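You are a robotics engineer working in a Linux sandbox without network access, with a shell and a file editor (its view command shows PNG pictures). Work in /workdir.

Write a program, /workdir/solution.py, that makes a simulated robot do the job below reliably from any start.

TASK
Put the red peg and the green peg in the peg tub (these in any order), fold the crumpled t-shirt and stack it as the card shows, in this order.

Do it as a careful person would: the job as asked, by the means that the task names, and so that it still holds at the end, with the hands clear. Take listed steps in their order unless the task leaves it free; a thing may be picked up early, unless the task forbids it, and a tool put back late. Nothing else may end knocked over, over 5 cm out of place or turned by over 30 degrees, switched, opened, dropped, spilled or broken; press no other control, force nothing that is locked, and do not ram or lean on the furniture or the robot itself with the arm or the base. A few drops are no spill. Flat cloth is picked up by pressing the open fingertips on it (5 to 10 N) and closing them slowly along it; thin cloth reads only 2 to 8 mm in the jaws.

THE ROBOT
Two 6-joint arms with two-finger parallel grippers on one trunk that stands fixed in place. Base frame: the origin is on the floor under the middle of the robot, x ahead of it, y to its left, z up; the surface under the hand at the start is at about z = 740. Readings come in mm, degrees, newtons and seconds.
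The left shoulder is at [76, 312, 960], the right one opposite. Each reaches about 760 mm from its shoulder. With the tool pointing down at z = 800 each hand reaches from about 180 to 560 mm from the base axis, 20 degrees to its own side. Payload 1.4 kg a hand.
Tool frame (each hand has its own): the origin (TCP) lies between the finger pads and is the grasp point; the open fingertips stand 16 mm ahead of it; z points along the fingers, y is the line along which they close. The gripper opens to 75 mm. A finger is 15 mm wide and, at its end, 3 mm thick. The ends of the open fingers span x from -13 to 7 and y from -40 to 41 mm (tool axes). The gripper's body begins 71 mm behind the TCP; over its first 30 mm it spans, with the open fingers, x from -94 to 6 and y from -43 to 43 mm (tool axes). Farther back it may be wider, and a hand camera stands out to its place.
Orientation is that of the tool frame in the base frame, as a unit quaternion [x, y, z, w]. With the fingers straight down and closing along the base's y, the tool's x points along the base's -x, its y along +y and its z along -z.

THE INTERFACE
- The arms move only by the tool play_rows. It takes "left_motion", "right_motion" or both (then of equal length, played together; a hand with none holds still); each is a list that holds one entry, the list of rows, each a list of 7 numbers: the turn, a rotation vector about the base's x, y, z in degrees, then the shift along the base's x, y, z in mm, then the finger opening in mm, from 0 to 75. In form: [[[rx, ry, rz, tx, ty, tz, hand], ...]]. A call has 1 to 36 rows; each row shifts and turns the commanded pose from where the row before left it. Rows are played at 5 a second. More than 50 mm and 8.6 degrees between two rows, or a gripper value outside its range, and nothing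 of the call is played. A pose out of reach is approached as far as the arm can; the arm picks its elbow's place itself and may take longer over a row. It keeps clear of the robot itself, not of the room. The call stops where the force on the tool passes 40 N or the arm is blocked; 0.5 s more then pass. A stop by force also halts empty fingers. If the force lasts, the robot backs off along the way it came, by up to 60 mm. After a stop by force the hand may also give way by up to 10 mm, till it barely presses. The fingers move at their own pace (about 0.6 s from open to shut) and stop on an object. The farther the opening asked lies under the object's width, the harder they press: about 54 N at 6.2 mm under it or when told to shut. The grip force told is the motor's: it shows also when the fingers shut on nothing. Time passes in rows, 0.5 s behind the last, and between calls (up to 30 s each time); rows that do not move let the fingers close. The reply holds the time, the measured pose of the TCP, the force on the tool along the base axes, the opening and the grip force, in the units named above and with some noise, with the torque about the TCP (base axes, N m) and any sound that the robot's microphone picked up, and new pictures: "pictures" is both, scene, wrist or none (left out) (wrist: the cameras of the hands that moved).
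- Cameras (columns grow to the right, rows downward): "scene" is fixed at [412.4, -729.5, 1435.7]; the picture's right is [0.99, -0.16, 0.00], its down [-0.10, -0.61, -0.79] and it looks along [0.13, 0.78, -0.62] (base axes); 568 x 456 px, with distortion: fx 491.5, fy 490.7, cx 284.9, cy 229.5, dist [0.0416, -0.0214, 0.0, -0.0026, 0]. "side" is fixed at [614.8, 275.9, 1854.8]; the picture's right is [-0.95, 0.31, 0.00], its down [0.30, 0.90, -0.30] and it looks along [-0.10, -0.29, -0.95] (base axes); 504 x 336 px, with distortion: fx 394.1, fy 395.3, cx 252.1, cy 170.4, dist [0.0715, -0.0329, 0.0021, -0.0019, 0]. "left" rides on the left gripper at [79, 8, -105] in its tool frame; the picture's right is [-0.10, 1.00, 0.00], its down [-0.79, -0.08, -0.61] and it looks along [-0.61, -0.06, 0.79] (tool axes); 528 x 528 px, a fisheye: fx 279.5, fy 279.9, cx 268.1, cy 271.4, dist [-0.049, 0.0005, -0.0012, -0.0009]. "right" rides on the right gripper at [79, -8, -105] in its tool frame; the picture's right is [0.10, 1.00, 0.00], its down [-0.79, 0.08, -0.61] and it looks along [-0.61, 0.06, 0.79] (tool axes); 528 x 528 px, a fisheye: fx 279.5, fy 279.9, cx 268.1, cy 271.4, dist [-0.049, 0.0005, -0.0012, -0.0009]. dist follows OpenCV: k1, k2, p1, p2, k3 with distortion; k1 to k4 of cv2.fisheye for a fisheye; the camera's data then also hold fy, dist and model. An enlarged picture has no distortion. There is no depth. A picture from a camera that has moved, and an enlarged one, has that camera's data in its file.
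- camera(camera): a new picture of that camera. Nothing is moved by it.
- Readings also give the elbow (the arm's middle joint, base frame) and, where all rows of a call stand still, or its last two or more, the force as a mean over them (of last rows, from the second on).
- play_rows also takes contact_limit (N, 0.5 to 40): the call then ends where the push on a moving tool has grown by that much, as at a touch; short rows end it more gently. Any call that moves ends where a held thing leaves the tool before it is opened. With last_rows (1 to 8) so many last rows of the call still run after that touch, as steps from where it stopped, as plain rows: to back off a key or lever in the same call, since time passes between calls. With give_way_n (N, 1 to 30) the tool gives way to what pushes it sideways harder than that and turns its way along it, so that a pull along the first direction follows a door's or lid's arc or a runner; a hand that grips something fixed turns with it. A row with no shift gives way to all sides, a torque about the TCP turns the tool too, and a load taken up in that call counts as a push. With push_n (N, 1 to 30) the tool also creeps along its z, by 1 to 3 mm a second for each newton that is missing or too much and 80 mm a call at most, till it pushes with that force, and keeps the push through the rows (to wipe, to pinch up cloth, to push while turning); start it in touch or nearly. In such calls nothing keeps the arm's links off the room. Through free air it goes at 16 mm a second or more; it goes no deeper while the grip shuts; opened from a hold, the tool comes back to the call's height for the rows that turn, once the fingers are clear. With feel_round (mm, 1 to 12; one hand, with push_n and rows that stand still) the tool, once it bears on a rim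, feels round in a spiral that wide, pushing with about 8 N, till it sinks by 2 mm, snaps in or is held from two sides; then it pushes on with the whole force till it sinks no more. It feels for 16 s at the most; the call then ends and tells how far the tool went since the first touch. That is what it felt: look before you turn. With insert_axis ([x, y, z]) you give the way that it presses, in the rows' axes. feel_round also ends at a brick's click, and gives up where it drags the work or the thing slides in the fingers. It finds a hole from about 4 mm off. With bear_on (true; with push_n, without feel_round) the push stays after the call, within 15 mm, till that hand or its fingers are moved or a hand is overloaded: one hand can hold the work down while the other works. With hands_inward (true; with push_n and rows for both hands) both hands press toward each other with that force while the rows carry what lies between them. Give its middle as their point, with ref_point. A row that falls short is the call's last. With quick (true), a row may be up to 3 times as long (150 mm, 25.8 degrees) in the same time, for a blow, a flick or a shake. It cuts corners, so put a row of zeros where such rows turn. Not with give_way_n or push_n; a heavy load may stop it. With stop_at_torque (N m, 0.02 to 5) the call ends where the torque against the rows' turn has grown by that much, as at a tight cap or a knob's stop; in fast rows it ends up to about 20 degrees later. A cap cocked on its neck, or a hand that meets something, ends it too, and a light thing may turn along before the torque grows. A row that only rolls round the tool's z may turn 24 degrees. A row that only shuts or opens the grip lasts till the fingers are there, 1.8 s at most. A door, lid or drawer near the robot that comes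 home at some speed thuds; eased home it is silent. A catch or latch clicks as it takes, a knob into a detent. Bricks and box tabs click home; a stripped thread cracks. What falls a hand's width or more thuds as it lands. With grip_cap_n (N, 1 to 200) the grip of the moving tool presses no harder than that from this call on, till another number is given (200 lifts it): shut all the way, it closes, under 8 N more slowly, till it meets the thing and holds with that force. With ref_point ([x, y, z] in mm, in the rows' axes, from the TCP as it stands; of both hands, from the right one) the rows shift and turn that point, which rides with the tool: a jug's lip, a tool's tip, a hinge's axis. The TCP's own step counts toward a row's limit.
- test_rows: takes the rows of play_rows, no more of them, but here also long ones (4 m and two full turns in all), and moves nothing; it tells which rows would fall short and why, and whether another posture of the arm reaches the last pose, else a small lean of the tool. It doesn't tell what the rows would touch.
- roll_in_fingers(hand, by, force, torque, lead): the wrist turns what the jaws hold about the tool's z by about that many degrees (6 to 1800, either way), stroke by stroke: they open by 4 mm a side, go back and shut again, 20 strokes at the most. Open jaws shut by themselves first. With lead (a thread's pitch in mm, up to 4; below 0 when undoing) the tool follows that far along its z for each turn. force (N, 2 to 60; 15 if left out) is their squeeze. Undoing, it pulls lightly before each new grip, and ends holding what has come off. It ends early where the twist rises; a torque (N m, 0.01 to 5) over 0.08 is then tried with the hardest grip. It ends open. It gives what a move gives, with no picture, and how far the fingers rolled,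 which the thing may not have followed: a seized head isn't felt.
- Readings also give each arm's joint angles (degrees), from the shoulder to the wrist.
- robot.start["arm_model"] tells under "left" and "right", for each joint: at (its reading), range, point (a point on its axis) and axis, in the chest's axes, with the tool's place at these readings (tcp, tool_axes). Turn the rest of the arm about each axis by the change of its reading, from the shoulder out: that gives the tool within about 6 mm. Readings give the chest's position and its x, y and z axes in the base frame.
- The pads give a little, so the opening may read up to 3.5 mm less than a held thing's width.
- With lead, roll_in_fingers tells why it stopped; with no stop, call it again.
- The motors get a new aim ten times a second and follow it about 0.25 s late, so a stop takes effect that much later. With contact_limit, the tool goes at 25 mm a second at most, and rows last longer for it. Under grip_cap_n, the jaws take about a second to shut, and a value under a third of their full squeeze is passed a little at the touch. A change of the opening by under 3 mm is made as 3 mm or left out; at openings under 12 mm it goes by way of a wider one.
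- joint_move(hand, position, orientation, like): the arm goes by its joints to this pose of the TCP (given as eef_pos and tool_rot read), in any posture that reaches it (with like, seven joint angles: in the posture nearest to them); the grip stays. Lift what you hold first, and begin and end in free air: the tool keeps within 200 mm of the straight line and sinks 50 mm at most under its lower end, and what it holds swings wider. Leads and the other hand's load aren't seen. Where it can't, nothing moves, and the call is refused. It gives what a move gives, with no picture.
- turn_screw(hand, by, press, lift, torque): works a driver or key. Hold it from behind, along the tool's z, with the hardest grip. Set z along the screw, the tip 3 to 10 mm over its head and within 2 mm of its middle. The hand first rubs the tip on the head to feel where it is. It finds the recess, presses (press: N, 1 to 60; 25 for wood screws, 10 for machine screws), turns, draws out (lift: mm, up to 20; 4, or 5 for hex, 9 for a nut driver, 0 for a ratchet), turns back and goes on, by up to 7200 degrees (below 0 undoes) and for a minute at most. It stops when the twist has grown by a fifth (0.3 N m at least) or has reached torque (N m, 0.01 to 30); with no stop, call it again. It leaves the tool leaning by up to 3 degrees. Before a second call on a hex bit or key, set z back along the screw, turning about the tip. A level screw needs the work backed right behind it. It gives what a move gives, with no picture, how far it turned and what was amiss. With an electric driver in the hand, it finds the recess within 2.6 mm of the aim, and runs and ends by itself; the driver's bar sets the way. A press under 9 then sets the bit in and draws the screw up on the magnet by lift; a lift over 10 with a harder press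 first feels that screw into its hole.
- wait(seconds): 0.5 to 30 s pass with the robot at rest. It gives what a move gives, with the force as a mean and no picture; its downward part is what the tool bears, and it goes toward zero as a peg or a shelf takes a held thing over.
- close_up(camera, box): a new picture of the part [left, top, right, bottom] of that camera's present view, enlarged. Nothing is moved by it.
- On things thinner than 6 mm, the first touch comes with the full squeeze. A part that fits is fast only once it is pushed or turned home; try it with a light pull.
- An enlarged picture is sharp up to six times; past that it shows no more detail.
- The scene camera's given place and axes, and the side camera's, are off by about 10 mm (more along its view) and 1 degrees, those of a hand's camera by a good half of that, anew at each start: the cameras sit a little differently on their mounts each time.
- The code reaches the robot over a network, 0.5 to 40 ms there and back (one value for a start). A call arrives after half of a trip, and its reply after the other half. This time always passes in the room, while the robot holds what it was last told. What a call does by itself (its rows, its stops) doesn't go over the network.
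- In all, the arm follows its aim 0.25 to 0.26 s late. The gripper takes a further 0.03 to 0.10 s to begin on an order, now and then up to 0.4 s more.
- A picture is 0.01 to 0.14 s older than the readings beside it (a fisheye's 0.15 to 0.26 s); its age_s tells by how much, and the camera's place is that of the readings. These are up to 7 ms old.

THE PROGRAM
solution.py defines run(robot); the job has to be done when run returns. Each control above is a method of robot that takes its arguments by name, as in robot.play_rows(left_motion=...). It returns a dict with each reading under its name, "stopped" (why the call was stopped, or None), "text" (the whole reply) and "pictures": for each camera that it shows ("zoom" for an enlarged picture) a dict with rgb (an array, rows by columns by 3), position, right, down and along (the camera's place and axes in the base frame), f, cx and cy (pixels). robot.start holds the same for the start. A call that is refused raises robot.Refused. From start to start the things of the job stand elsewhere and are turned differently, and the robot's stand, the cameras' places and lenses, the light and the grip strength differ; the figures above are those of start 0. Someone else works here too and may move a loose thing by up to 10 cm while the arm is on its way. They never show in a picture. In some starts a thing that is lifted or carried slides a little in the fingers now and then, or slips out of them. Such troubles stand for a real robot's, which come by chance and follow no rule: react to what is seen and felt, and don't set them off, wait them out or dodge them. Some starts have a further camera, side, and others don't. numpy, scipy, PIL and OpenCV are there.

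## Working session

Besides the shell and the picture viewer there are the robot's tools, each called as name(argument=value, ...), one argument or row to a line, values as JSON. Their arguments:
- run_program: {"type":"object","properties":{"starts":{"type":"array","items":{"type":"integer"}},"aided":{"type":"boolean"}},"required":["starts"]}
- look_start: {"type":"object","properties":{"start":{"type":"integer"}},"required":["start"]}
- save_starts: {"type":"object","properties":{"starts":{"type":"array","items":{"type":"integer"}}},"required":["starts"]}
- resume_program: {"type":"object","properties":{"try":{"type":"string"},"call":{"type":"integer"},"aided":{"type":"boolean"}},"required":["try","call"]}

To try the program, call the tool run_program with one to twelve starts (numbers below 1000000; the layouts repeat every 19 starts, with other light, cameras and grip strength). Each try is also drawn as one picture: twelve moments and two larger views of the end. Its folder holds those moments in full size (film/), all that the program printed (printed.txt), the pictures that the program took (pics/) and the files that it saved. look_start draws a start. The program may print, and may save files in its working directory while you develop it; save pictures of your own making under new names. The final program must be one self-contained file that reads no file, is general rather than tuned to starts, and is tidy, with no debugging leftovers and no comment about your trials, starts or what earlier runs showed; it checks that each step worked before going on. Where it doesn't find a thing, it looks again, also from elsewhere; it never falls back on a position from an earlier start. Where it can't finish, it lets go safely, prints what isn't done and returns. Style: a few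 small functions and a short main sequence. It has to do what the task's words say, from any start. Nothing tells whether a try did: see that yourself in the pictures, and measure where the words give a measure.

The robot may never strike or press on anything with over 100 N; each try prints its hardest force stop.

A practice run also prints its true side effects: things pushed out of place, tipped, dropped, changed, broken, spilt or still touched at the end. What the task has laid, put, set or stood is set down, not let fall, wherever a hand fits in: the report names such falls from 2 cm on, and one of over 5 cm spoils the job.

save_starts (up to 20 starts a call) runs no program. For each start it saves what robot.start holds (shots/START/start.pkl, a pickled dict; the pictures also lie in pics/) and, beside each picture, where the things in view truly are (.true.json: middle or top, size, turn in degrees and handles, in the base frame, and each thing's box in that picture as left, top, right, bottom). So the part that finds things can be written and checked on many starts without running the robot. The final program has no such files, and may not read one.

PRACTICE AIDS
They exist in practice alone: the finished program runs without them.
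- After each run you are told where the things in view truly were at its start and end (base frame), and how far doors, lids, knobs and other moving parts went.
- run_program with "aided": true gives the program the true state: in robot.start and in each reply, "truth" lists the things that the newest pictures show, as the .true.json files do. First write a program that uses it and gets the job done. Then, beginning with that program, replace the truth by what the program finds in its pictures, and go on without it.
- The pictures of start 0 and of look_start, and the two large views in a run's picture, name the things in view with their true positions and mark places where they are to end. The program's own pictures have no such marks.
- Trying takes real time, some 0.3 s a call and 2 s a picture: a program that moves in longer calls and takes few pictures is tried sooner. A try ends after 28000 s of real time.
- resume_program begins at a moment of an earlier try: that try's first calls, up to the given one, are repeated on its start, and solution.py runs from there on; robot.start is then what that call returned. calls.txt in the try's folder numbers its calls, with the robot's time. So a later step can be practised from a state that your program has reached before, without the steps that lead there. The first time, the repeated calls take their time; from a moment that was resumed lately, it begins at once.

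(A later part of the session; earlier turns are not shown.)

View /workdir/my/a.png

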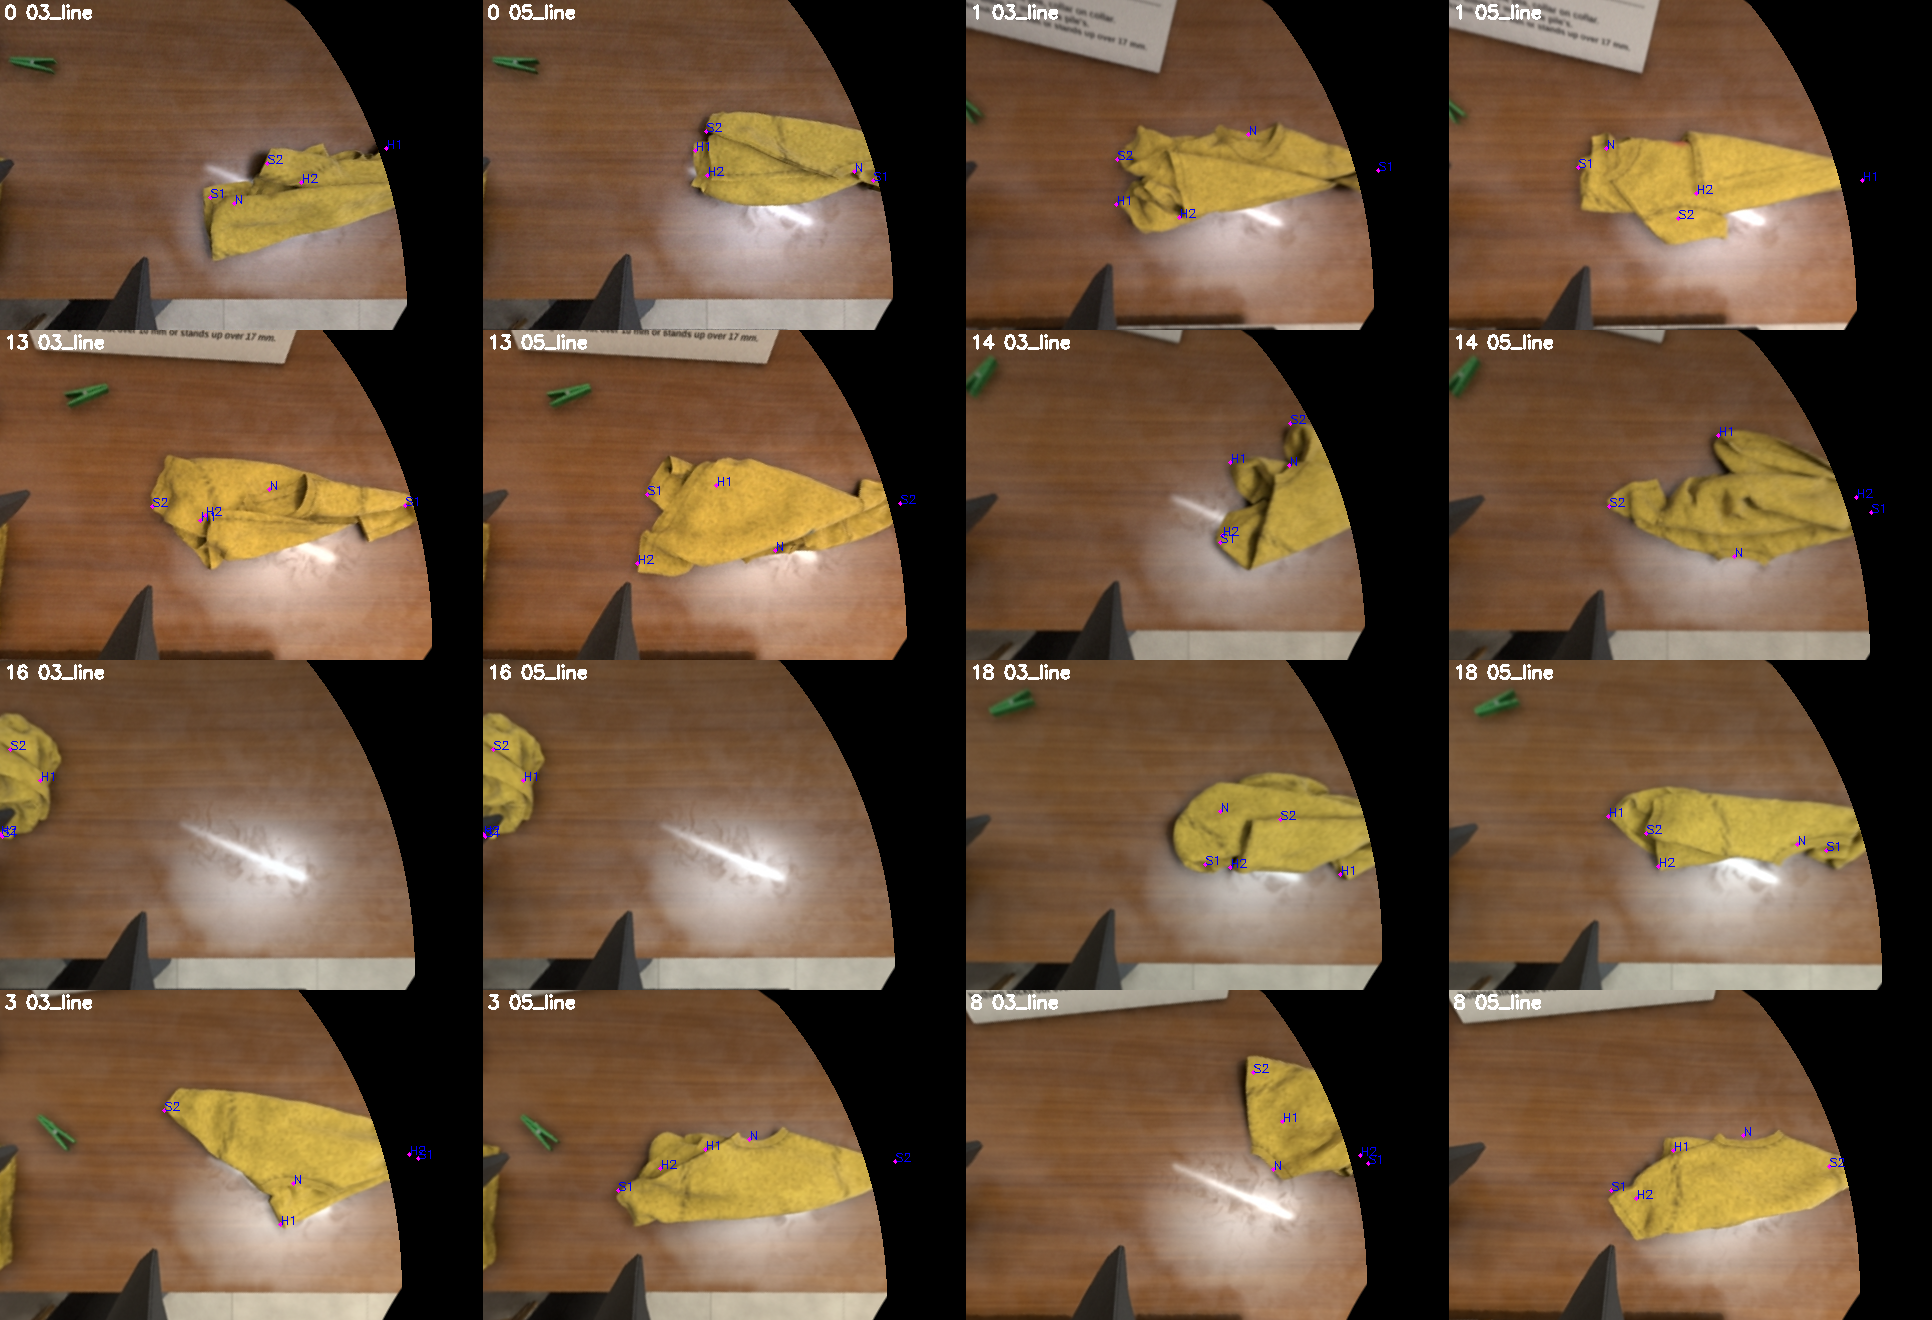

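```bash
cd /workdir; ls my runs; cat my/build.sh; cat my/kin.py
```

```text
my:
a.png
ba.py
build.sh
cam.py
dev.py
e1.py
e2.py
kin.py
motion.py
o1
o2
rig.py
scene0.png
scene1.png
see.py
show.py
side0.png
side1.png
t1.py
t2.py
t3.py
t4.py
t5.py
tab.py
tops.py

runs:
002_start7
003_start7
004_start0
004_start13
004_start18
004_start3
005_start0
005_start1
005_start13
005_start14
005_start16
005_start18
005_start3
005_start8
#!/bin/bash
cd /workdir; cat "$@" > solution.py; python3 -c "import ast;ast.parse(open('solution.py').read())"; date
import cv2
import numpy as np
from scipy import ndimage, optimize
from scipy.spatial.transform import Rotation as Rot

TABLE = 740.0
BASE = {'left': np.array([60.0, 300.0, 960.0]), 'right': np.array([60.0, -300.0, 960.0])}
UP = np.array([0.0, 0.0, 1.0])
OPEN = 75.0
TIP = np.array([0.0, 0.0, 16.0])


# ---------------------------------------------------------------- geometry of the arms

def unit(v):
    return v / np.maximum(np.linalg.norm(v, axis=-1, keepdims=True), 1e-9)


def length(v):
    return np.linalg.norm(v, axis=-1)


def heading(v):
    return np.degrees(np.arctan2(v[1], v[0]))


def way(angle):
    return np.array([np.cos(np.radians(angle)), np.sin(np.radians(angle))])


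def wrap(angle):
    return (angle + 180) % 360 - 180


def at(xy, height):
    return np.array([xy[0], xy[1], TABLE + height])


def turn(vector):
    """The matrix of a rotation vector in degrees."""
    return cv2.Rodrigues(np.radians(vector))[0]


def tool(yaw, tilt=0.0, lean=0.0):
    """Tool axes: fingers down, tipped by tilt toward the heading yaw, closing across that heading."""
    return turn(yaw * UP) @ turn([0, -tilt, 0]) @ turn([lean, 0, 0]) @ np.diag([-1.0, 1.0, -1.0])


def bearing(hand, pos):
    return heading(np.asarray(pos)[:2] - BASE[hand][:2])


def slack(hand, tip, rot):
    """How far a pose of the fingertips lies inside the arm's limits (degrees; 2 mm of stretch count as one)."""
    x, z = rot[:, 0], rot[:, 2]
    wrist = tip - 182.3 * z - 44.0 * x - BASE[hand]
    swing = np.arctan2(wrist[1], wrist[0])
    out, side = np.array([np.cos(swing), np.sin(swing), 0]), np.array([-np.sin(swing), np.cos(swing), 0])
    pitch = np.arctan2(z @ out, -z[2])
    ahead = np.cos(pitch) * out + np.sin(pitch) * UP
    far, high = wrist @ out - 20 - 74 * np.sin(pitch), wrist[2] + 74 * np.cos(pitch)
    span = np.hypot(far, high)
    bend = np.arccos(min(1, (span ** 2 - 264 ** 2 - 252.2 ** 2) / (2 * 264 * 252.2)))
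    shoulder = np.arctan2(far, high) - np.arctan2(252.2 * np.sin(bend), 264 + 252.2 * np.cos(bend))
    swing, shoulder, bend, pitch, lean, roll = np.degrees([swing, shoulder, bend, pitch, np.arcsin(z @ side), np.arctan2(-rot[:, 1] @ ahead, -x @ ahead)])
    return min(110 - abs(swing), shoulder + 60, 115 - shoulder, 146 - bend, 87 - abs(166.2 - pitch - shoulder - bend),
               75 - abs(lean), 116 - abs(roll), (514 - span) / 2)


def within_reach(hand, tip, rot):
    """The tool axes, pitched outward no more than the arm needs to bring the fingertips to tip."""
    axis = np.r_[way(bearing(hand, tip) - 90), 0]
    room = lambda pitch: min(2, slack(hand, tip, turn(pitch * axis) @ rot))
    if room(0) >= 2:
        return rot
    best = max(sorted(range(-60, 131, 10), key=abs), key=room)
    for step in np.sign(best) * np.array([5, 2.5, 1.2, 0.6]):
        best -= step * (room(best - step) >= 2)
    return turn(best * axis) @ rot


def bent(hand, pos, rot, errors):
    """The true pose of the tool, from the pose read and its errors (turn and shift, in the arm's own plane)."""
    plane = turn(bearing(hand, pos) * UP)
    return pos + plane @ errors[3:6], turn(plane @ errors[:3]) @ rot
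```

```bash
cd /workdir; cat my/see.py
```

```text
# ---------------------------------------------------------------- cameras

class View:
    """A picture and the pose of its camera."""

    def __init__(self, picture, hidden=None):
        self.rgb, self.place = picture['rgb'], np.array(picture['position'], float)
        self.axes = np.array([picture[k] for k in ('right', 'down', 'along')], float)
        self.focal = np.array([picture['f'], picture.get('fy', picture['f'])])
        self.centre = np.array([picture['cx'], picture['cy']])
        self.dist = np.array(picture.get('dist', np.zeros(4)))
        self.fisheye = picture.get('model') == 'fisheye'
        self.hidden = np.zeros(self.rgb.shape[:2], bool) if hidden is None else hidden

    def pixels(self, points):
        d = (points - self.place) @ self.axes.T
        r = np.hypot(d[..., 0], d[..., 1]) + 1e-9
        angle = np.arctan2(r, d[..., 2])
        t = angle if self.fisheye else np.tan(np.minimum(angle, 1.0))
        t = t * (1 + t * t * (self.dist[0] + t * t * self.dist[1]))
        return np.where((angle < (1.04 if self.fisheye else 0.85))[..., None], d[..., :2] * (t / r)[..., None] * self.focal + self.centre, -99)

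    def rays(self, pixels):
        """Directions of pixels in the camera's own axes."""
        p = (pixels - self.centre) / self.focal
        t = r = np.linalg.norm(p, axis=-1, keepdims=True)
        for _ in range(6):
            t = r / (1 + t * t * (self.dist[0] + t * t * self.dist[1]))
        angle = t if self.fisheye else np.arctan(t)
        return np.concatenate([unit(p) * np.sin(angle), np.cos(angle)], -1)

    def toward(self, xy):
        """The direction of a place on the table, in the camera's own axes."""
        return unit(at(xy, 0) - self.place) @ self.axes.T

    def above(self, grid, height=0.0):
        """The picture as seen from straight above, on a level plane, and where it shows that plane."""
        uv = self.pixels(grid.points(height)).astype(np.float32)
        return cv2.remap(self.rgb, uv, None, cv2.INTER_LINEAR), cv2.remap(np.uint8(~self.hidden), uv, None, cv2.INTER_NEAREST) > 0


class Grid:
    """Cells on the table: rows run along x, columns along y."""

    def __init__(self, low, high, cell):
        self.low, self.cell = np.array(low, float), cell
        self.shape = tuple(np.ceil((np.array(high) - self.low) / cell).astype(int))

    def xy(self, cells):
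        return self.low + np.asarray(cells) * self.cell

    def cells(self, xy):
        return (np.asarray(xy)[..., :2] - self.low) / self.cell

    def points(self, height=0.0):
        return np.dstack([self.xy(np.moveaxis(np.indices(self.shape), 0, -1)), np.full(self.shape, TABLE + height)])


def colours(rgb):
    """Masks of the colours that matter."""
    hue, sat, val = np.moveaxis(cv2.cvtColor(cv2.GaussianBlur(rgb, (0, 0), 0.7).astype(np.float32) / 255, cv2.COLOR_RGB2HSV), -1, 0)
    lit = val > 0.1
    return {'yellow': lit & (hue > 38) & (hue < 75) & (sat > 0.42), 'wood': lit & (hue > 12) & (hue < 36) & (sat > 0.25),
            'red': lit & ((hue < 11) | (hue > 345)) & (sat > 0.5), 'green': lit & (hue > 85) & (hue < 160) & (sat > 0.35),
            'blue': lit & (hue > 170) & (hue < 240) & (sat > 0.3), 'grey': (sat < 0.3) | (val < 0.15)}


def finger_mask(views):
    """The pixels of a hand's camera that show its own gripper: dark and colourless in every view."""
    rgb = np.array([cv2.GaussianBlur(v.rgb, (0, 0), 0.8) for v in views], float)
    chroma = np.sort(rgb.max(-1) - rgb.min(-1), axis=0)[-2:].mean(0)
    return ndimage.binary_opening(chroma < 0.5 * np.median(chroma[120:220, 150:380]) * 0.8, iterations=1)


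def finger_tips(mask):
    """The pixels of the two fingertips."""
    tips = []
    for left in (150, 290):
        parts, _ = ndimage.label(mask[200:345, left:left + 100])
        part = np.argwhere(parts == np.bincount(parts[-1][parts[-1] > 0]).argmax())
        tips.append(part[part[:, 0] <= part[:, 0].min() + 2].mean(0)[::-1] + [left, 199])
    return np.array(tips)


def grain(view):
    """The table's grain as seen from above, and the places where a whole patch of it shows."""
    rgb, seen = view.above(MAP)
    near = length(MAP.points() - view.place) < 2.2 * (view.place[2] - TABLE)
    wood = np.float32(ndimage.minimum_filter(seen & near & (ndimage.uniform_filter(np.float32(colours(rgb)['wood']), 3) > 0.5), 7))
    grey = np.log(rgb[..., :2].sum(-1, dtype=np.float32) + 20)
    fine, broad = (cv2.GaussianBlur(grey * wood, (0, 0), s) / (cv2.GaussianBlur(wood, (0, 0), s) + 1e-6) for s in (0.9, 5))
    return (fine - broad) * wood, ndimage.uniform_filter(wood, 2 * PATCH + 1) > 0.85


def shifts(one, other, reach, most):
    """Patches of grain that two views share: their cells in each, and how sure each direction is."""
    found, edge = [], PATCH + reach
    shared = np.argwhere((one[1] & other[1])[edge:-edge:18, edge:-edge:18]) * 18 + edge
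    for r, c in shared[::1 + len(shared) // most]:
        patch = one[0][r - PATCH:r + PATCH + 1, c - PATCH:c + PATCH + 1]
        score = cv2.matchTemplate(other[0][r - edge:r + edge + 1, c - edge:c + edge + 1], patch, cv2.TM_CCOEFF_NORMED)
        i, j = np.unravel_index(score.argmax(), score.shape)
        if score[i, j] > 0.6 and 0 < i < 2 * reach and 0 < j < 2 * reach:
            s = score[i - 1:i + 2, j - 1:j + 2]
            twist = (s[0, 2] + s[2, 0] - s[0, 0] - s[2, 2]) / 4
            sharp = np.array([[2 * s[1, 1] - s[0, 1] - s[2, 1], twist], [twist, 2 * s[1, 1] - s[1, 0] - s[1, 2]]]) + 0.002 * np.eye(2)
            if np.linalg.det(sharp) > 0:
                step = np.linalg.solve(sharp, [s[2, 1] - s[0, 1], s[1, 2] - s[1, 0]]).clip(-2, 2) / 2
                found.append(((r, c), (r + i - reach + step[0], c + j - reach + step[1]), np.linalg.cholesky(sharp / np.trace(sharp))))
    return found


def mounted(hand, pose, picture, errors):
    """The true place and axes of a hand's camera; errors: of the joints, then of the camera's mount."""
    pos, rot = bent(hand, *pose, errors)
    axes = np.array([picture[k] for k in ('right', 'down', 'along')]) @ pose[1]
    return (pos + rot @ (pose[1].T @ (picture['position'] - pose[0]) + errors[9:12]),
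            axes @ (rot @ turn(errors[6:9])).T)


def soft(gaps, scale):
    """Residuals that grow ever more slowly beyond the scale, so that false matches do little harm."""
    size = length(gaps)[:, None] + 1e-9
    return (gaps / size * scale * np.sqrt(np.log1p((size / scale) ** 2))).ravel()


def calibrate(shots, hidden, tips):
    """The errors of both arms that make all shots (hand, pose, picture) agree on the table's grain, and the views."""
    hands = [shot[0] for shot in shots]
    views = [View(picture, hidden[hand]) for hand, _, picture in shots]
    spread = np.r_[ERROR_SPREAD, ERROR_SPREAD, np.tile(PLAY_SPREAD, len(shots))]

    def errors(x):
        return dict(zip(BASE, (x * spread)[:24].reshape(2, 12)))

    def cameras(x):
        play = np.pad((x * spread)[24:].reshape(-1, 6), ((0, 0), (0, 6)))
        return map(np.array, zip(*[mounted(*shot, errors(x)[shot[0]] + p) for shot, p in zip(shots, play)]))

    def misses(x, which, rays, weights, scale):
        places, axes = cameras(x)
        d = np.einsum('npi,npij->npj', rays, axes[which])
        far = (TABLE - places[which][..., 2]) / d[..., 2]
        hits = (places[which] + d * far[..., None])[..., :2]
        out = [x, soft(np.einsum('ni,nij->nj', hits[:, 0] - hits[:, 1], weights) * (300 / far.mean(1))[:, None], scale)]
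        for hand in BASE:
            k = hands.index(hand)
            place, seen = mounted(*shots[k], np.r_[np.zeros(6), errors(x)[hand][6:]])
            pos, rot = shots[k][1]
            out.append(500 * (unit(pos + FINGERTIPS @ rot.T - place) @ seen.T - views[k].rays(tips[hand])).ravel())
        return np.concatenate(out)

    x = np.zeros(len(spread))
    for reach, scales in ((22, (10, 3)), (10, (3,)), (5, (1.5,))):
        grains = [grain(view) for view in views]
        pairs = [((i, j), [views[i].toward(MAP.xy(a)), views[j].toward(MAP.xy(b))], weight)
                 for i in range(len(views)) for j in range(i) for a, b, weight in shifts(grains[i], grains[j], reach, 50)]
        for scale in scales:
            x = optimize.least_squares(misses, x, args=(*map(np.array, zip(*pairs)), scale), max_nfev=5).x
        for view, place, axes in zip(views, *cameras(x)):
            view.place, view.axes = place, axes
        log('calib', len(pairs), round(np.median(np.abs(misses(x, *map(np.array, zip(*pairs)), 100)[len(x):])), 2))  # dev
    return errors(x), views


def chart(views):
    """The grain of the whole table, put together from several views."""
    grains = [grain(view) for view in views]
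    weights = np.array([(fine != 0) / length(MAP.points() - view.place) ** 4 for view, (fine, _) in zip(views, grains)])
    whole = (weights * [fine for fine, _ in grains]).sum(0) / (weights.sum(0) + 1e-20)
    return np.float32(whole), ndimage.uniform_filter(np.float32(whole != 0), 2 * PATCH + 1) > 0.85


def locate(shot, hidden, errors, table):
    """The view of a shot, with the play of the joints taken out by matching it to the table's grain."""
    view = View(shot[2], hidden)
    pose = lambda x: mounted(*shot, errors + np.r_[x * PLAY_SPREAD, np.zeros(6)])
    view.place, view.axes = pose(np.zeros(6))
    found = shifts(grain(view), table, 8, 90)
    if len(found) >= 8:
        rays, places, weights = map(np.array, zip(*[(view.toward(MAP.xy(a)), MAP.xy(b), w) for a, b, w in found]))

        def misses(x, scale):
            place, axes = pose(x)
            d = rays @ axes
            return np.r_[x, soft(np.einsum('ni,nij->nj', (place + d * (TABLE - place[2]) / d[:, 2:])[:, :2] - places, weights), scale)]

        x = np.zeros(6)
        for scale in (6, 1.5):
            x = optimize.least_squares(misses, x, args=(scale,), max_nfev=6).x
        view.place, view.axes = pose(x)
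        log('locate', len(found), np.round(x * PLAY_SPREAD, 1), round(np.median(np.abs(misses(x, 100)[6:])), 2))  # dev
    return view


MAP = Grid((60, -800), (860, 700), 2.0)
PATCH = 16
FINGERTIPS = np.array([[3.0, -39.5, 16.0], [3.0, 39.5, 16.0]])
ERROR_SPREAD = np.array([2, 2, 2, 2, 2, 3, 0.6, 0.6, 0.6, 5, 5, 5])
PLAY_SPREAD = np.array([0.4, 0.5, 0.8, 2, 2, 2])
```

```bash
cd /workdir; cat my/rig.py; cat my/dev.py; cat my/e2.py; cat my/show.py
```

```text
# ---------------------------------------------------------------- the two arms

def pose(xy, height, yaw, tilt=0.0, lean=0.0, grip=0.0):
    """A waypoint: the place of the fingertips, the turn of the tool and the opening."""
    return np.array([xy[0], xy[1], TABLE + height, yaw, tilt, lean, grip], float)


def other(hand):
    return 'left' if hand == 'right' else 'right'


class Rig:
    """Moves the fingertips along waypoints and takes pictures whose pose is known."""

    def __init__(self, robot):
        self.robot, self.last = robot, robot.start
        self.errors = {hand: np.zeros(12) for hand in BASE}
        self.sent = {hand: self.read(hand) for hand in BASE}
        self.aim = {hand: np.r_[pos + rot @ TIP, heading(-rot[:, 0]), 0, 0, OPEN] for hand, (pos, rot) in self.sent.items()}
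        self.hidden, self.table = {}, None

    def read(self, hand):
        return np.array(self.last[hand + '_eef_pos']), Rot.from_quat(self.last[hand + '_tool_rot']).as_matrix()

    def tip(self, hand):
        pos, rot = bent(hand, *self.read(hand), self.errors[hand])
        return pos + rot @ TIP

    def width(self, hand):
        return self.last[hand + '_grip_width']

    def order(self, hand, waypoint):
        """The pose that the motors must read to bring the fingertips to a waypoint."""
        tip, rot = bent(hand, waypoint[:3], tool(*waypoint[3:6]), -self.errors[hand])
        rot = within_reach(hand, tip, rot)
        return tip - rot @ TIP, rot

    def rows(self, goals, speed, quick):
        """Rows that take the hands from their aims to the goals together."""
        limits = np.array([min(speed / 5, 148 if quick else 49), 25 if quick else 8.3])
        gaps = [goals[hand] - self.aim[hand] for hand in goals]
        count = int(np.ceil(max(1, *(length(gap[:3]) / limits[0] for gap in gaps), *(length(gap[3:6]) / limits[1] for gap in gaps))))
        rows = {hand: [] for hand in goals}
        for share in np.arange(1, count + 1) / count:
            steps = {}
            for hand, gap in zip(goals, gaps):
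                waypoint = self.aim[hand] + share * gap
                (pos, rot), (pos0, rot0) = self.order(hand, waypoint), self.sent[hand]
                steps[hand] = Rot.from_matrix(rot @ rot0.T).as_rotvec(degrees=True), pos - pos0, waypoint[6]
                self.sent[hand] = pos, rot
            parts = int(np.ceil(max(1, *(max(length(spin) / limits[1], length(shift) / (148 if quick else 49)) for spin, shift, _ in steps.values()))))
            for hand, (spin, shift, grip) in steps.items():
                rows[hand] += [[*(spin / parts), *(shift / parts), grip]] * parts
        self.aim.update({hand: goal.copy() for hand, goal in goals.items()})
        return rows

    def play(self, rows, **options):
        """Plays rows in as many calls as they need; tells whether all were played."""
        for first in range(0, len(next(iter(rows.values()))), 36):
            self.last = self.robot.play_rows(**{hand + '_motion': [np.array(r[first:first + 36]).tolist()] for hand, r in rows.items()}, **options)
            report(self, rows)  # dev
            short = bool(self.last['stopped']) or 'out of reach' in self.last['text']
            for hand in rows if short or 'push_n' in options else ():
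                self.sent[hand], self.aim[hand][:3] = self.read(hand), self.tip(hand)
            if short:
                return False
        return True

    def go(self, paths, speed=240.0, **options):
        """Takes each hand through its waypoints, leg by leg together."""
        paths = {hand: np.atleast_2d(path) for hand, path in paths.items()}
        legs = [self.rows({hand: path[min(i, len(path) - 1)] for hand, path in paths.items()}, speed, options.get('quick'))
                for i in range(max(map(len, paths.values())))]
        return self.play({hand: [row for leg in legs for row in leg[hand]] for hand in paths}, **options)

    def shot(self, hand):
        return hand, self.read(hand), self.robot.camera(camera=hand)['pictures'][hand]

    def look(self, hand):
        return locate(self.shot(hand), self.hidden[hand], self.errors[hand], self.table)

    def survey(self):
        """Looks over the table from several poses and learns the errors of both arms from that."""
        shots = []
        for poses in SURVEY:
            self.go({hand: np.r_[p, OPEN] for hand, p in zip(BASE, poses)})
            shots += [self.shot(hand) for hand in BASE]
        masks = {hand: finger_mask([View(shot[2]) for shot in shots if shot[0] == hand]) for hand in BASE}
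        self.hidden = {hand: ndimage.binary_dilation(mask, iterations=3) for hand, mask in masks.items()}
        self.errors, views = calibrate(shots, self.hidden, {hand: finger_tips(mask) for hand, mask in masks.items()})
        self.table = chart(views)
        return views


SURVEY = [((300, 260, 980, -10, 0, 0), (330, -150, 980, 20, 0, 0)),
          ((430, 230, 920, 10, 0, 0), (430, -330, 920, -20, 0, 0)),
          ((480, 130, 940, -30, 12, 0), (440, -420, 950, -70, 0, 0)),
          ((350, 130, 930, -80, 0, 0), (480, -200, 930, 50, 8, 0)),
          ((335, 110, 1110, -140, -17, 18), (400, -400, 960, 60, 0, 0)),
          ((260, 300, 980, -30, 0, 0), (365, -185, 1095, 136, -17, -15))]


# ---------------------------------------------------------------- dev helpers
import os, pickle, time
np.set_printoptions(suppress=True, linewidth=200, precision=1)
T0 = time.time()
START = int(os.getcwd().split('start')[-1].split('_')[0]) if 'start' in os.getcwd() else -1
CALLS = [0]


def log(*a):
    with open('log.txt', 'a') as f:
        print(*a, file=f)


def report(rig, rows):
    r = rig.last
    odd = [l for l in r['text'].split('\n') if not l.startswith(('time_s', 'left_', 'right_', 'chest', 'left joints allow', 'right joints allow'))]
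    log('  [%.1f|%.0f]' % (r['time_s'], time.time() - T0), *['%s %s e%s w%.1f f%.0f' % (h[0], np.round(rig.tip(h)).astype(int), np.round(rig.read(h)[0] - rig.sent[h][0]).astype(int), rig.width(h), r[h + '_finger_force']) for h in rows], r['stopped'] or '', *odd)


def thing(r, name):
    return [t for t in r.get('truth', []) if t['name'] == name and 'centre' in t]


SEQ = [0]


def keep(tag, rig, **data):
    """Saves a state with the truth."""
    SEQ[0] += 1
    t = thing(rig.last, 'yellow t-shirt')
    if t:
        t = t[0]
        log('##', SEQ[0], tag, 't=%.1f' % rig.last['time_s'], 'open', t['lies_open'], 'top', t['top_z'], np.array(t['own_corners'] + [t['neck']]).astype(int).tolist())
    else:
        log('##', SEQ[0], tag, 't=%.1f' % rig.last['time_s'])
    state = {k: v for k, v in vars(rig).items() if k not in ('robot', 'last', 'table', 'hidden')}
    data = {k: (vars(v) if isinstance(v, View) else v) for k, v in data.items()}
    pickle.dump(dict(tag=tag, truth=t, time=rig.last['time_s'], state=state, **data), open('k%02d_%s.pkl' % (SEQ[0], tag), 'wb'))
    if not os.path.exists('rig.pkl'):
        pickle.dump((rig.table, rig.hidden), open('rig.pkl', 'wb'))


def restore(robot, path):
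    rig = Rig(robot)
    d = pickle.load(open(path, 'rb'))
    vars(rig).update(d['state'])
    rig.table, rig.hidden = pickle.load(open(os.path.dirname(path) + '/rig.pkl', 'rb'))
    return rig, d

OVERVIEW = np.r_[SURVEY[-1][1], OPEN]
WORK = Grid((100, -800), (800, 200), 2.0)


def box_hidden(view, t):
    a = way(t['yaw']); b = way(t['yaw'] + 90)
    pts = [np.r_[np.array(t['centre'][:2]) + i * a * (t['size'][0] / 2 + 6) + j * b * (t['size'][1] / 2 + 6), z] for i in (-1, 1) for j in (-1, 1) for z in t['foot_top_z']]
    pts = np.array(pts); d = pts - view.place
    hits = view.place + d * ((TABLE + 3 - view.place[2]) / d[:, 2:])
    m = np.zeros(WORK.shape, np.uint8)
    cv2.fillConvexPoly(m, cv2.convexHull(np.int32(WORK.cells(hits)[:, ::-1])), 1)
    return m > 0


def cloth(rig, view):
    rgb, seen = view.above(WORK, 3)
    c = colours(rgb)
    m = (c['yellow'] | c['red'] | c['blue']) & seen
    for t in rig.boxes:
        m &= ~box_hidden(view, t)
    m = ndimage.binary_opening(ndimage.binary_closing(m, iterations=2), iterations=1)
    lab, n = ndimage.label(m)
    m = ndimage.binary_fill_holes(lab == 1 + np.argmax(ndimage.sum(c['yellow'], lab, range(1, n + 1))))
    return m


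def level(hand, xy, across):
    """yaw and tilt for closing along the heading across, as near as the arm allows."""
    best = None
    for yaw in range(-170, 171, 5):
        off = abs((yaw + 90 - across + 90) % 180 - 90)
        for tilt in range(0, 41, 4):
            if slack(hand, at(xy, -3), tool(yaw, tilt)) >= 3 and slack(hand, at(xy, 50), tool(yaw, tilt)) >= 1:
                cost = off + tilt * 0.7 + 0.1 * abs(yaw - bearing(hand, xy)) + (60 if (xy - 130 * way(yaw))[0] < 170 else 0)
                if best is None or cost < best[0]:
                    best = cost, yaw, tilt
                break
    return best[1:]


def pinch(rig, hand, xy, across, opening=44, force=7):
    yaw, tilt = level(hand, xy, across)
    log('pinch', hand, xy, across, yaw, tilt)
    rig.go({hand: [pose(xy, 130, yaw, tilt, grip=opening), pose(xy, 40, yaw, tilt, grip=opening), pose(xy, 8, yaw, tilt, grip=opening)]})
    rig.play({hand: [[0, 0, 0, 0, 0, 0.01, g] for g in [opening] * 4 + [opening * .75, opening * .5, opening * .25, 0, 0, 0]]}, push_n=force)
    rig.aim[hand][6] = 0
    return yaw, tilt


def snap(rig, tag, hand='right'):
    view = rig.look(hand)
    m = cloth(rig, view)
    extra = {}
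    if 'side' in rig.robot.start['pictures']:
        extra['side'] = rig.robot.camera(camera='side')['pictures']['side']
    keep(tag, rig, view=view, mask=m, **extra)
    return WORK.xy(np.argwhere(m))


def run(robot):
    rig = Rig(robot)
    rig.survey()
    log(rig.errors)
    r = robot.camera(camera='right')
    rig.boxes = thing(r, 'folded yellow t-shirt') + thing(r, 'peg tub')
    t = thing(r, 'yellow t-shirt')[0]
    pts = snap(rig, 'start')
    mid = pts.mean(0)
    mode = MODES[START]
    if mode[0] == 's':
        tip = np.array(t['own_corners'][2][:2])
    elif mode[0] == 'n':
        tip = np.array(t['neck'][:2])
    else:
        tip = np.array(t['corners'][2][:2])
    inward = unit(mid - tip)
    for cycle in range(2):
        xy = tip + 12 * inward
        yaw, tilt = pinch(rig, 'right', xy, heading(inward) + (90 if mode[1] == 'x' else 0))
        x = 400
        rig.go({'right': [pose(xy, 120, yaw, tilt), pose((x, -180), 560, 20)]})
        keep('hang', rig, scene=robot.camera(camera='scene')['pictures']['scene'])
        if cycle == 0:
            rig.go({'right': [pose((x, -120), 480, 20), pose((x, -420), 170, -30), pose((x, -650), 20, -60), pose((x, -650), 20, -60, grip=60), pose((x, -660), 120, -60, grip=OPEN)]})
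            rig.go({'right': OVERVIEW})
            pts = snap(rig, 'line')
            tip = pts[length(pts - (x, -650)).argmax()]
            inward = unit(pts[length(pts - tip) < 60].mean(0) - tip)
        else:
            rig.go({'right': [pose((x, -100), 520, 20), pose((x, -420), 190, -30), pose((x, -650), 20, -60), pose((x, -650), 20, -60, grip=60), pose((x, -660), 120, -60, grip=OPEN)]})
            rig.go({'right': OVERVIEW})
            pts = snap(rig, 'line')


MODES = {1: 'sa', 8: 'sx', 14: 'na', 16: 'nx', 18: 'ea', 0: 'ex', 13: 'sa', 3: 'sx'}
import sys,glob,pickle
exec(''.join(open(f'/workdir/my/{n}.py').read() for n in ('kin','see')))
sys.path.insert(0,'/workdir/my'); import cam
def view_of(d):
    v=View.__new__(View); vars(v).update(d); return v
def draw(f,G,key='view',mask=True):
    d=pickle.load(open(f,'rb')); v=view_of(d[key]); im=v.above(G,3)[0]
    im=np.ascontiguousarray(im[::-1,::-1]); px=lambda q:tuple(np.int32(np.array(G.shape)-1-G.cells(q))[::-1].tolist())
    if d.get('truth'):
        t=d['truth']
        for n,q in zip(('H1','H2','S1','S2','N'),t['own_corners']+[t['neck']]):
            cv2.circle(im,px(q),2,(255,0,255),-1); cv2.putText(im,n,px(q),0,.4,(0,0,255),1)
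    for line in d.get('lines',[]):
        cv2.polylines(im,[np.array([px(q) for q in line])],False,(0,255,255),1)
    for q in d.get('marks',[]): cv2.drawMarker(im,px(q),(255,255,255),0,8)
    return im
if __name__=='__main__':
    cell=float(sys.argv[1]); cols=int(sys.argv[2]); G=Grid((140,-760),(700,60),cell)
    fs=[f for p in sys.argv[3:] for f in sorted(glob.glob(p))]
    fs=[f for f in fs if 'view' in pickle.load(open(f,'rb'))]
    cam.sheet([draw(f,G) for f in fs],cols,'/workdir/my/a.png',[f.split('start')[1].split('/')[0]+' '+f.split('/')[-1][1:-4] for f in fs])
```

```bash
cd /workdir; python3 my/show.py 1.6 4 'runs/005_start1/k*' 'runs/005_start8/k*' 'runs/005_start0/k*' 'runs/005_start13/k*'; ls runs/005_start1 runs/005_start1/*/ | head -70; cat runs/005_start1/log.txt | tail -40
```

```text
runs/005_start1:
calls.txt
film
film.png
k01_start.pkl
k02_hang.pkl
k03_line.pkl
k04_hang.pkl
k05_line.pkl
log.txt
pics
printed.txt
rig.pkl
solution.py

runs/005_start1/film/:
00_0s.png
01_6s.png
02_13s.png
03_33s.png
04_37s.png
05_44s.png
06_52s.png
07_60s.png
08_68s.png
09_78s.png
10_86s.png
11_89s.png

runs/005_start1/pics/:
000_left.json
000_left.png
000_right.json
000_right.png
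000_scene.json
000_scene.png
000_side.json
000_side.png
002_left.json
002_left.png
003_right.json
003_right.png
005_left.json
005_left.png
006_right.json
006_right.png
009_left.json
009_left.png
010_right.json
010_right.png
012_left.json
012_left.png
013_right.json
013_right.png
016_left.json
016_left.png
017_right.json
017_right.png
019_left.json
019_left.png
020_right.json
020_right.png
021_right.json
021_right.png
023_right.json
023_right.png
024_side.json
024_side.png
029_scene.json
029_scene.png
  [1.8|2] l [303 260 979] e[ 3  0 -1] w75.1 f0 r [ 329 -148  979] e[-1  2 -1] w75.1 f0 
  [3.4|6] l [430 230 921] e[0 0 1] w75.1 f0 r [ 427 -332  920] e[-3 -2  0] w75.1 f0 
  [5.5|9] l [480 131 940] e[0 1 0] w75.1 f0 r [ 440 -421  949] e[ 0 -1 -1] w75.1 f0 
  [9.2|15] l [350 130 929] e[ 0  0 -1] w75.1 f0 r [ 479 -201  931] e[-1 -1  1] w75.1 f0 
  [12.6|20] l [ 335  111 1109] e[ 0  1 -1] w75.1 f0 r [ 402 -399  958] e[ 2  1 -2] w75.1 f0 
  [16.8|27] l [260 300 980] e[0 0 0] w75.1 f0 r [ 366 -186 1095] e[ 1 -1  0] w75.1 f0 
calib 808 0.27
calib 1134 0.22
calib 1103 0.19
{'left': array([  0.1,   5.2,   2.8,  -5.4,   4.2,  -4.9,   0.2,   0.7,   0.1, -10.1,   5.3,  -1.5]), 'right': array([-0.3, -2.9,  0.5,  0.5, -0.7, -0. , -0.2,  0.2,  0. , -0.1,  4.8,  7.8])}
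locate 45 [ 0.1 -0.3 -0.2 -1.8  3.3  5.7] 0.25
## 1 start t=16.8 open 0.19 top 821.0 [[399, -131, 741], [363, -20, 742], [358, -26, 742], [472, -118, 741], [497, -49, 745]]
pinch right [368.2 -32.4] -32.23767237366075 60 0
  [24.9|49] r [369 -31 753] e[0 1 5] w44.0 f0 
  [32.9|168] r [373 -32 745] e[ 4  0 -3] w3.0 f24 
  [37.2|229] r [ 393 -178 1268] e[ -7   1 -32] w2.6 f24 
## 2 hang t=37.2 open 0.1 top 1292.0 [[362, -221, 790], [320, -162, 936], [382, -176, 1276], [411, -153, 822], [454, -157, 1056]]
  [44.1|320] r [ 397 -661  835] e[ -3  -1 -25] w74.7 f0 
  [51.9|337] r [ 368 -294 1016] e[   5 -105  -79] w74.7 f0 
  [54.7|341] r [ 360 -188 1070] e[ -5  -2 -25] w74.7 f0 
locate 55 [ 0.  -0.3 -0.5 -0.8  3.3  4.6] 0.3
## 3 line t=54.7 open 0.37 top 795.0 [[351, -197, 752], [330, -303, 773], [409, -641, 754], [428, -198, 749], [471, -421, 742]]
pinch right [ 351. -216.] -85.21936791473696 5 0
  [59.6|359] r [ 348 -216  744] e[-4 -1 -4] w45.9 f0 stopped in row 20 (right hand): the force on the tool passed its limit at 40 N (the readings are from after the stop); the commanded pose is now the measured one stops so far: 1, the hardest at 40 N stopped in row 20 (right hand): the force on the tool passed its limit at 40 N (the readings are from after the stop); the commanded pose is now the measured one
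  [67.8|438] r [ 349 -221  742] e[ 1 -4 -2] w3.0 f16  stops so far: 1, the hardest at 40 N
  [72.1|480] r [ 398 -175 1279] e[ -2   4 -21] w3.0 f15  stops so far: 1, the hardest at 40 N
## 4 hang t=72.1 open 0.11 top 1310.0 [[383, -173, 1299], [346, -154, 1028], [425, -229, 803], [362, -229, 949], [427, -89, 869]]
  [78.3|526] r [ 403 -657  844] e[  2   4 -16] w75.1 f0  stops so far: 1, the hardest at 40 N
  [86.2|533] r [ 371 -291 1027] e[   9 -103  -67] w75.1 f0  stops so far: 1, the hardest at 40 N
  [89.0|537] r [ 363 -182 1080] e[ -2   4 -15] w75.1 f0  stops so far: 1, the hardest at 40 N
locate 54 [-0.  -0.2 -0.3 -0.5  4.3  4.8] 0.36
## 5 line t=89.0 open 0.4 top 774.0 [[393, -644, 747], [370, -362, 763], [414, -160, 754], [328, -330, 744], [447, -209, 767]]
```

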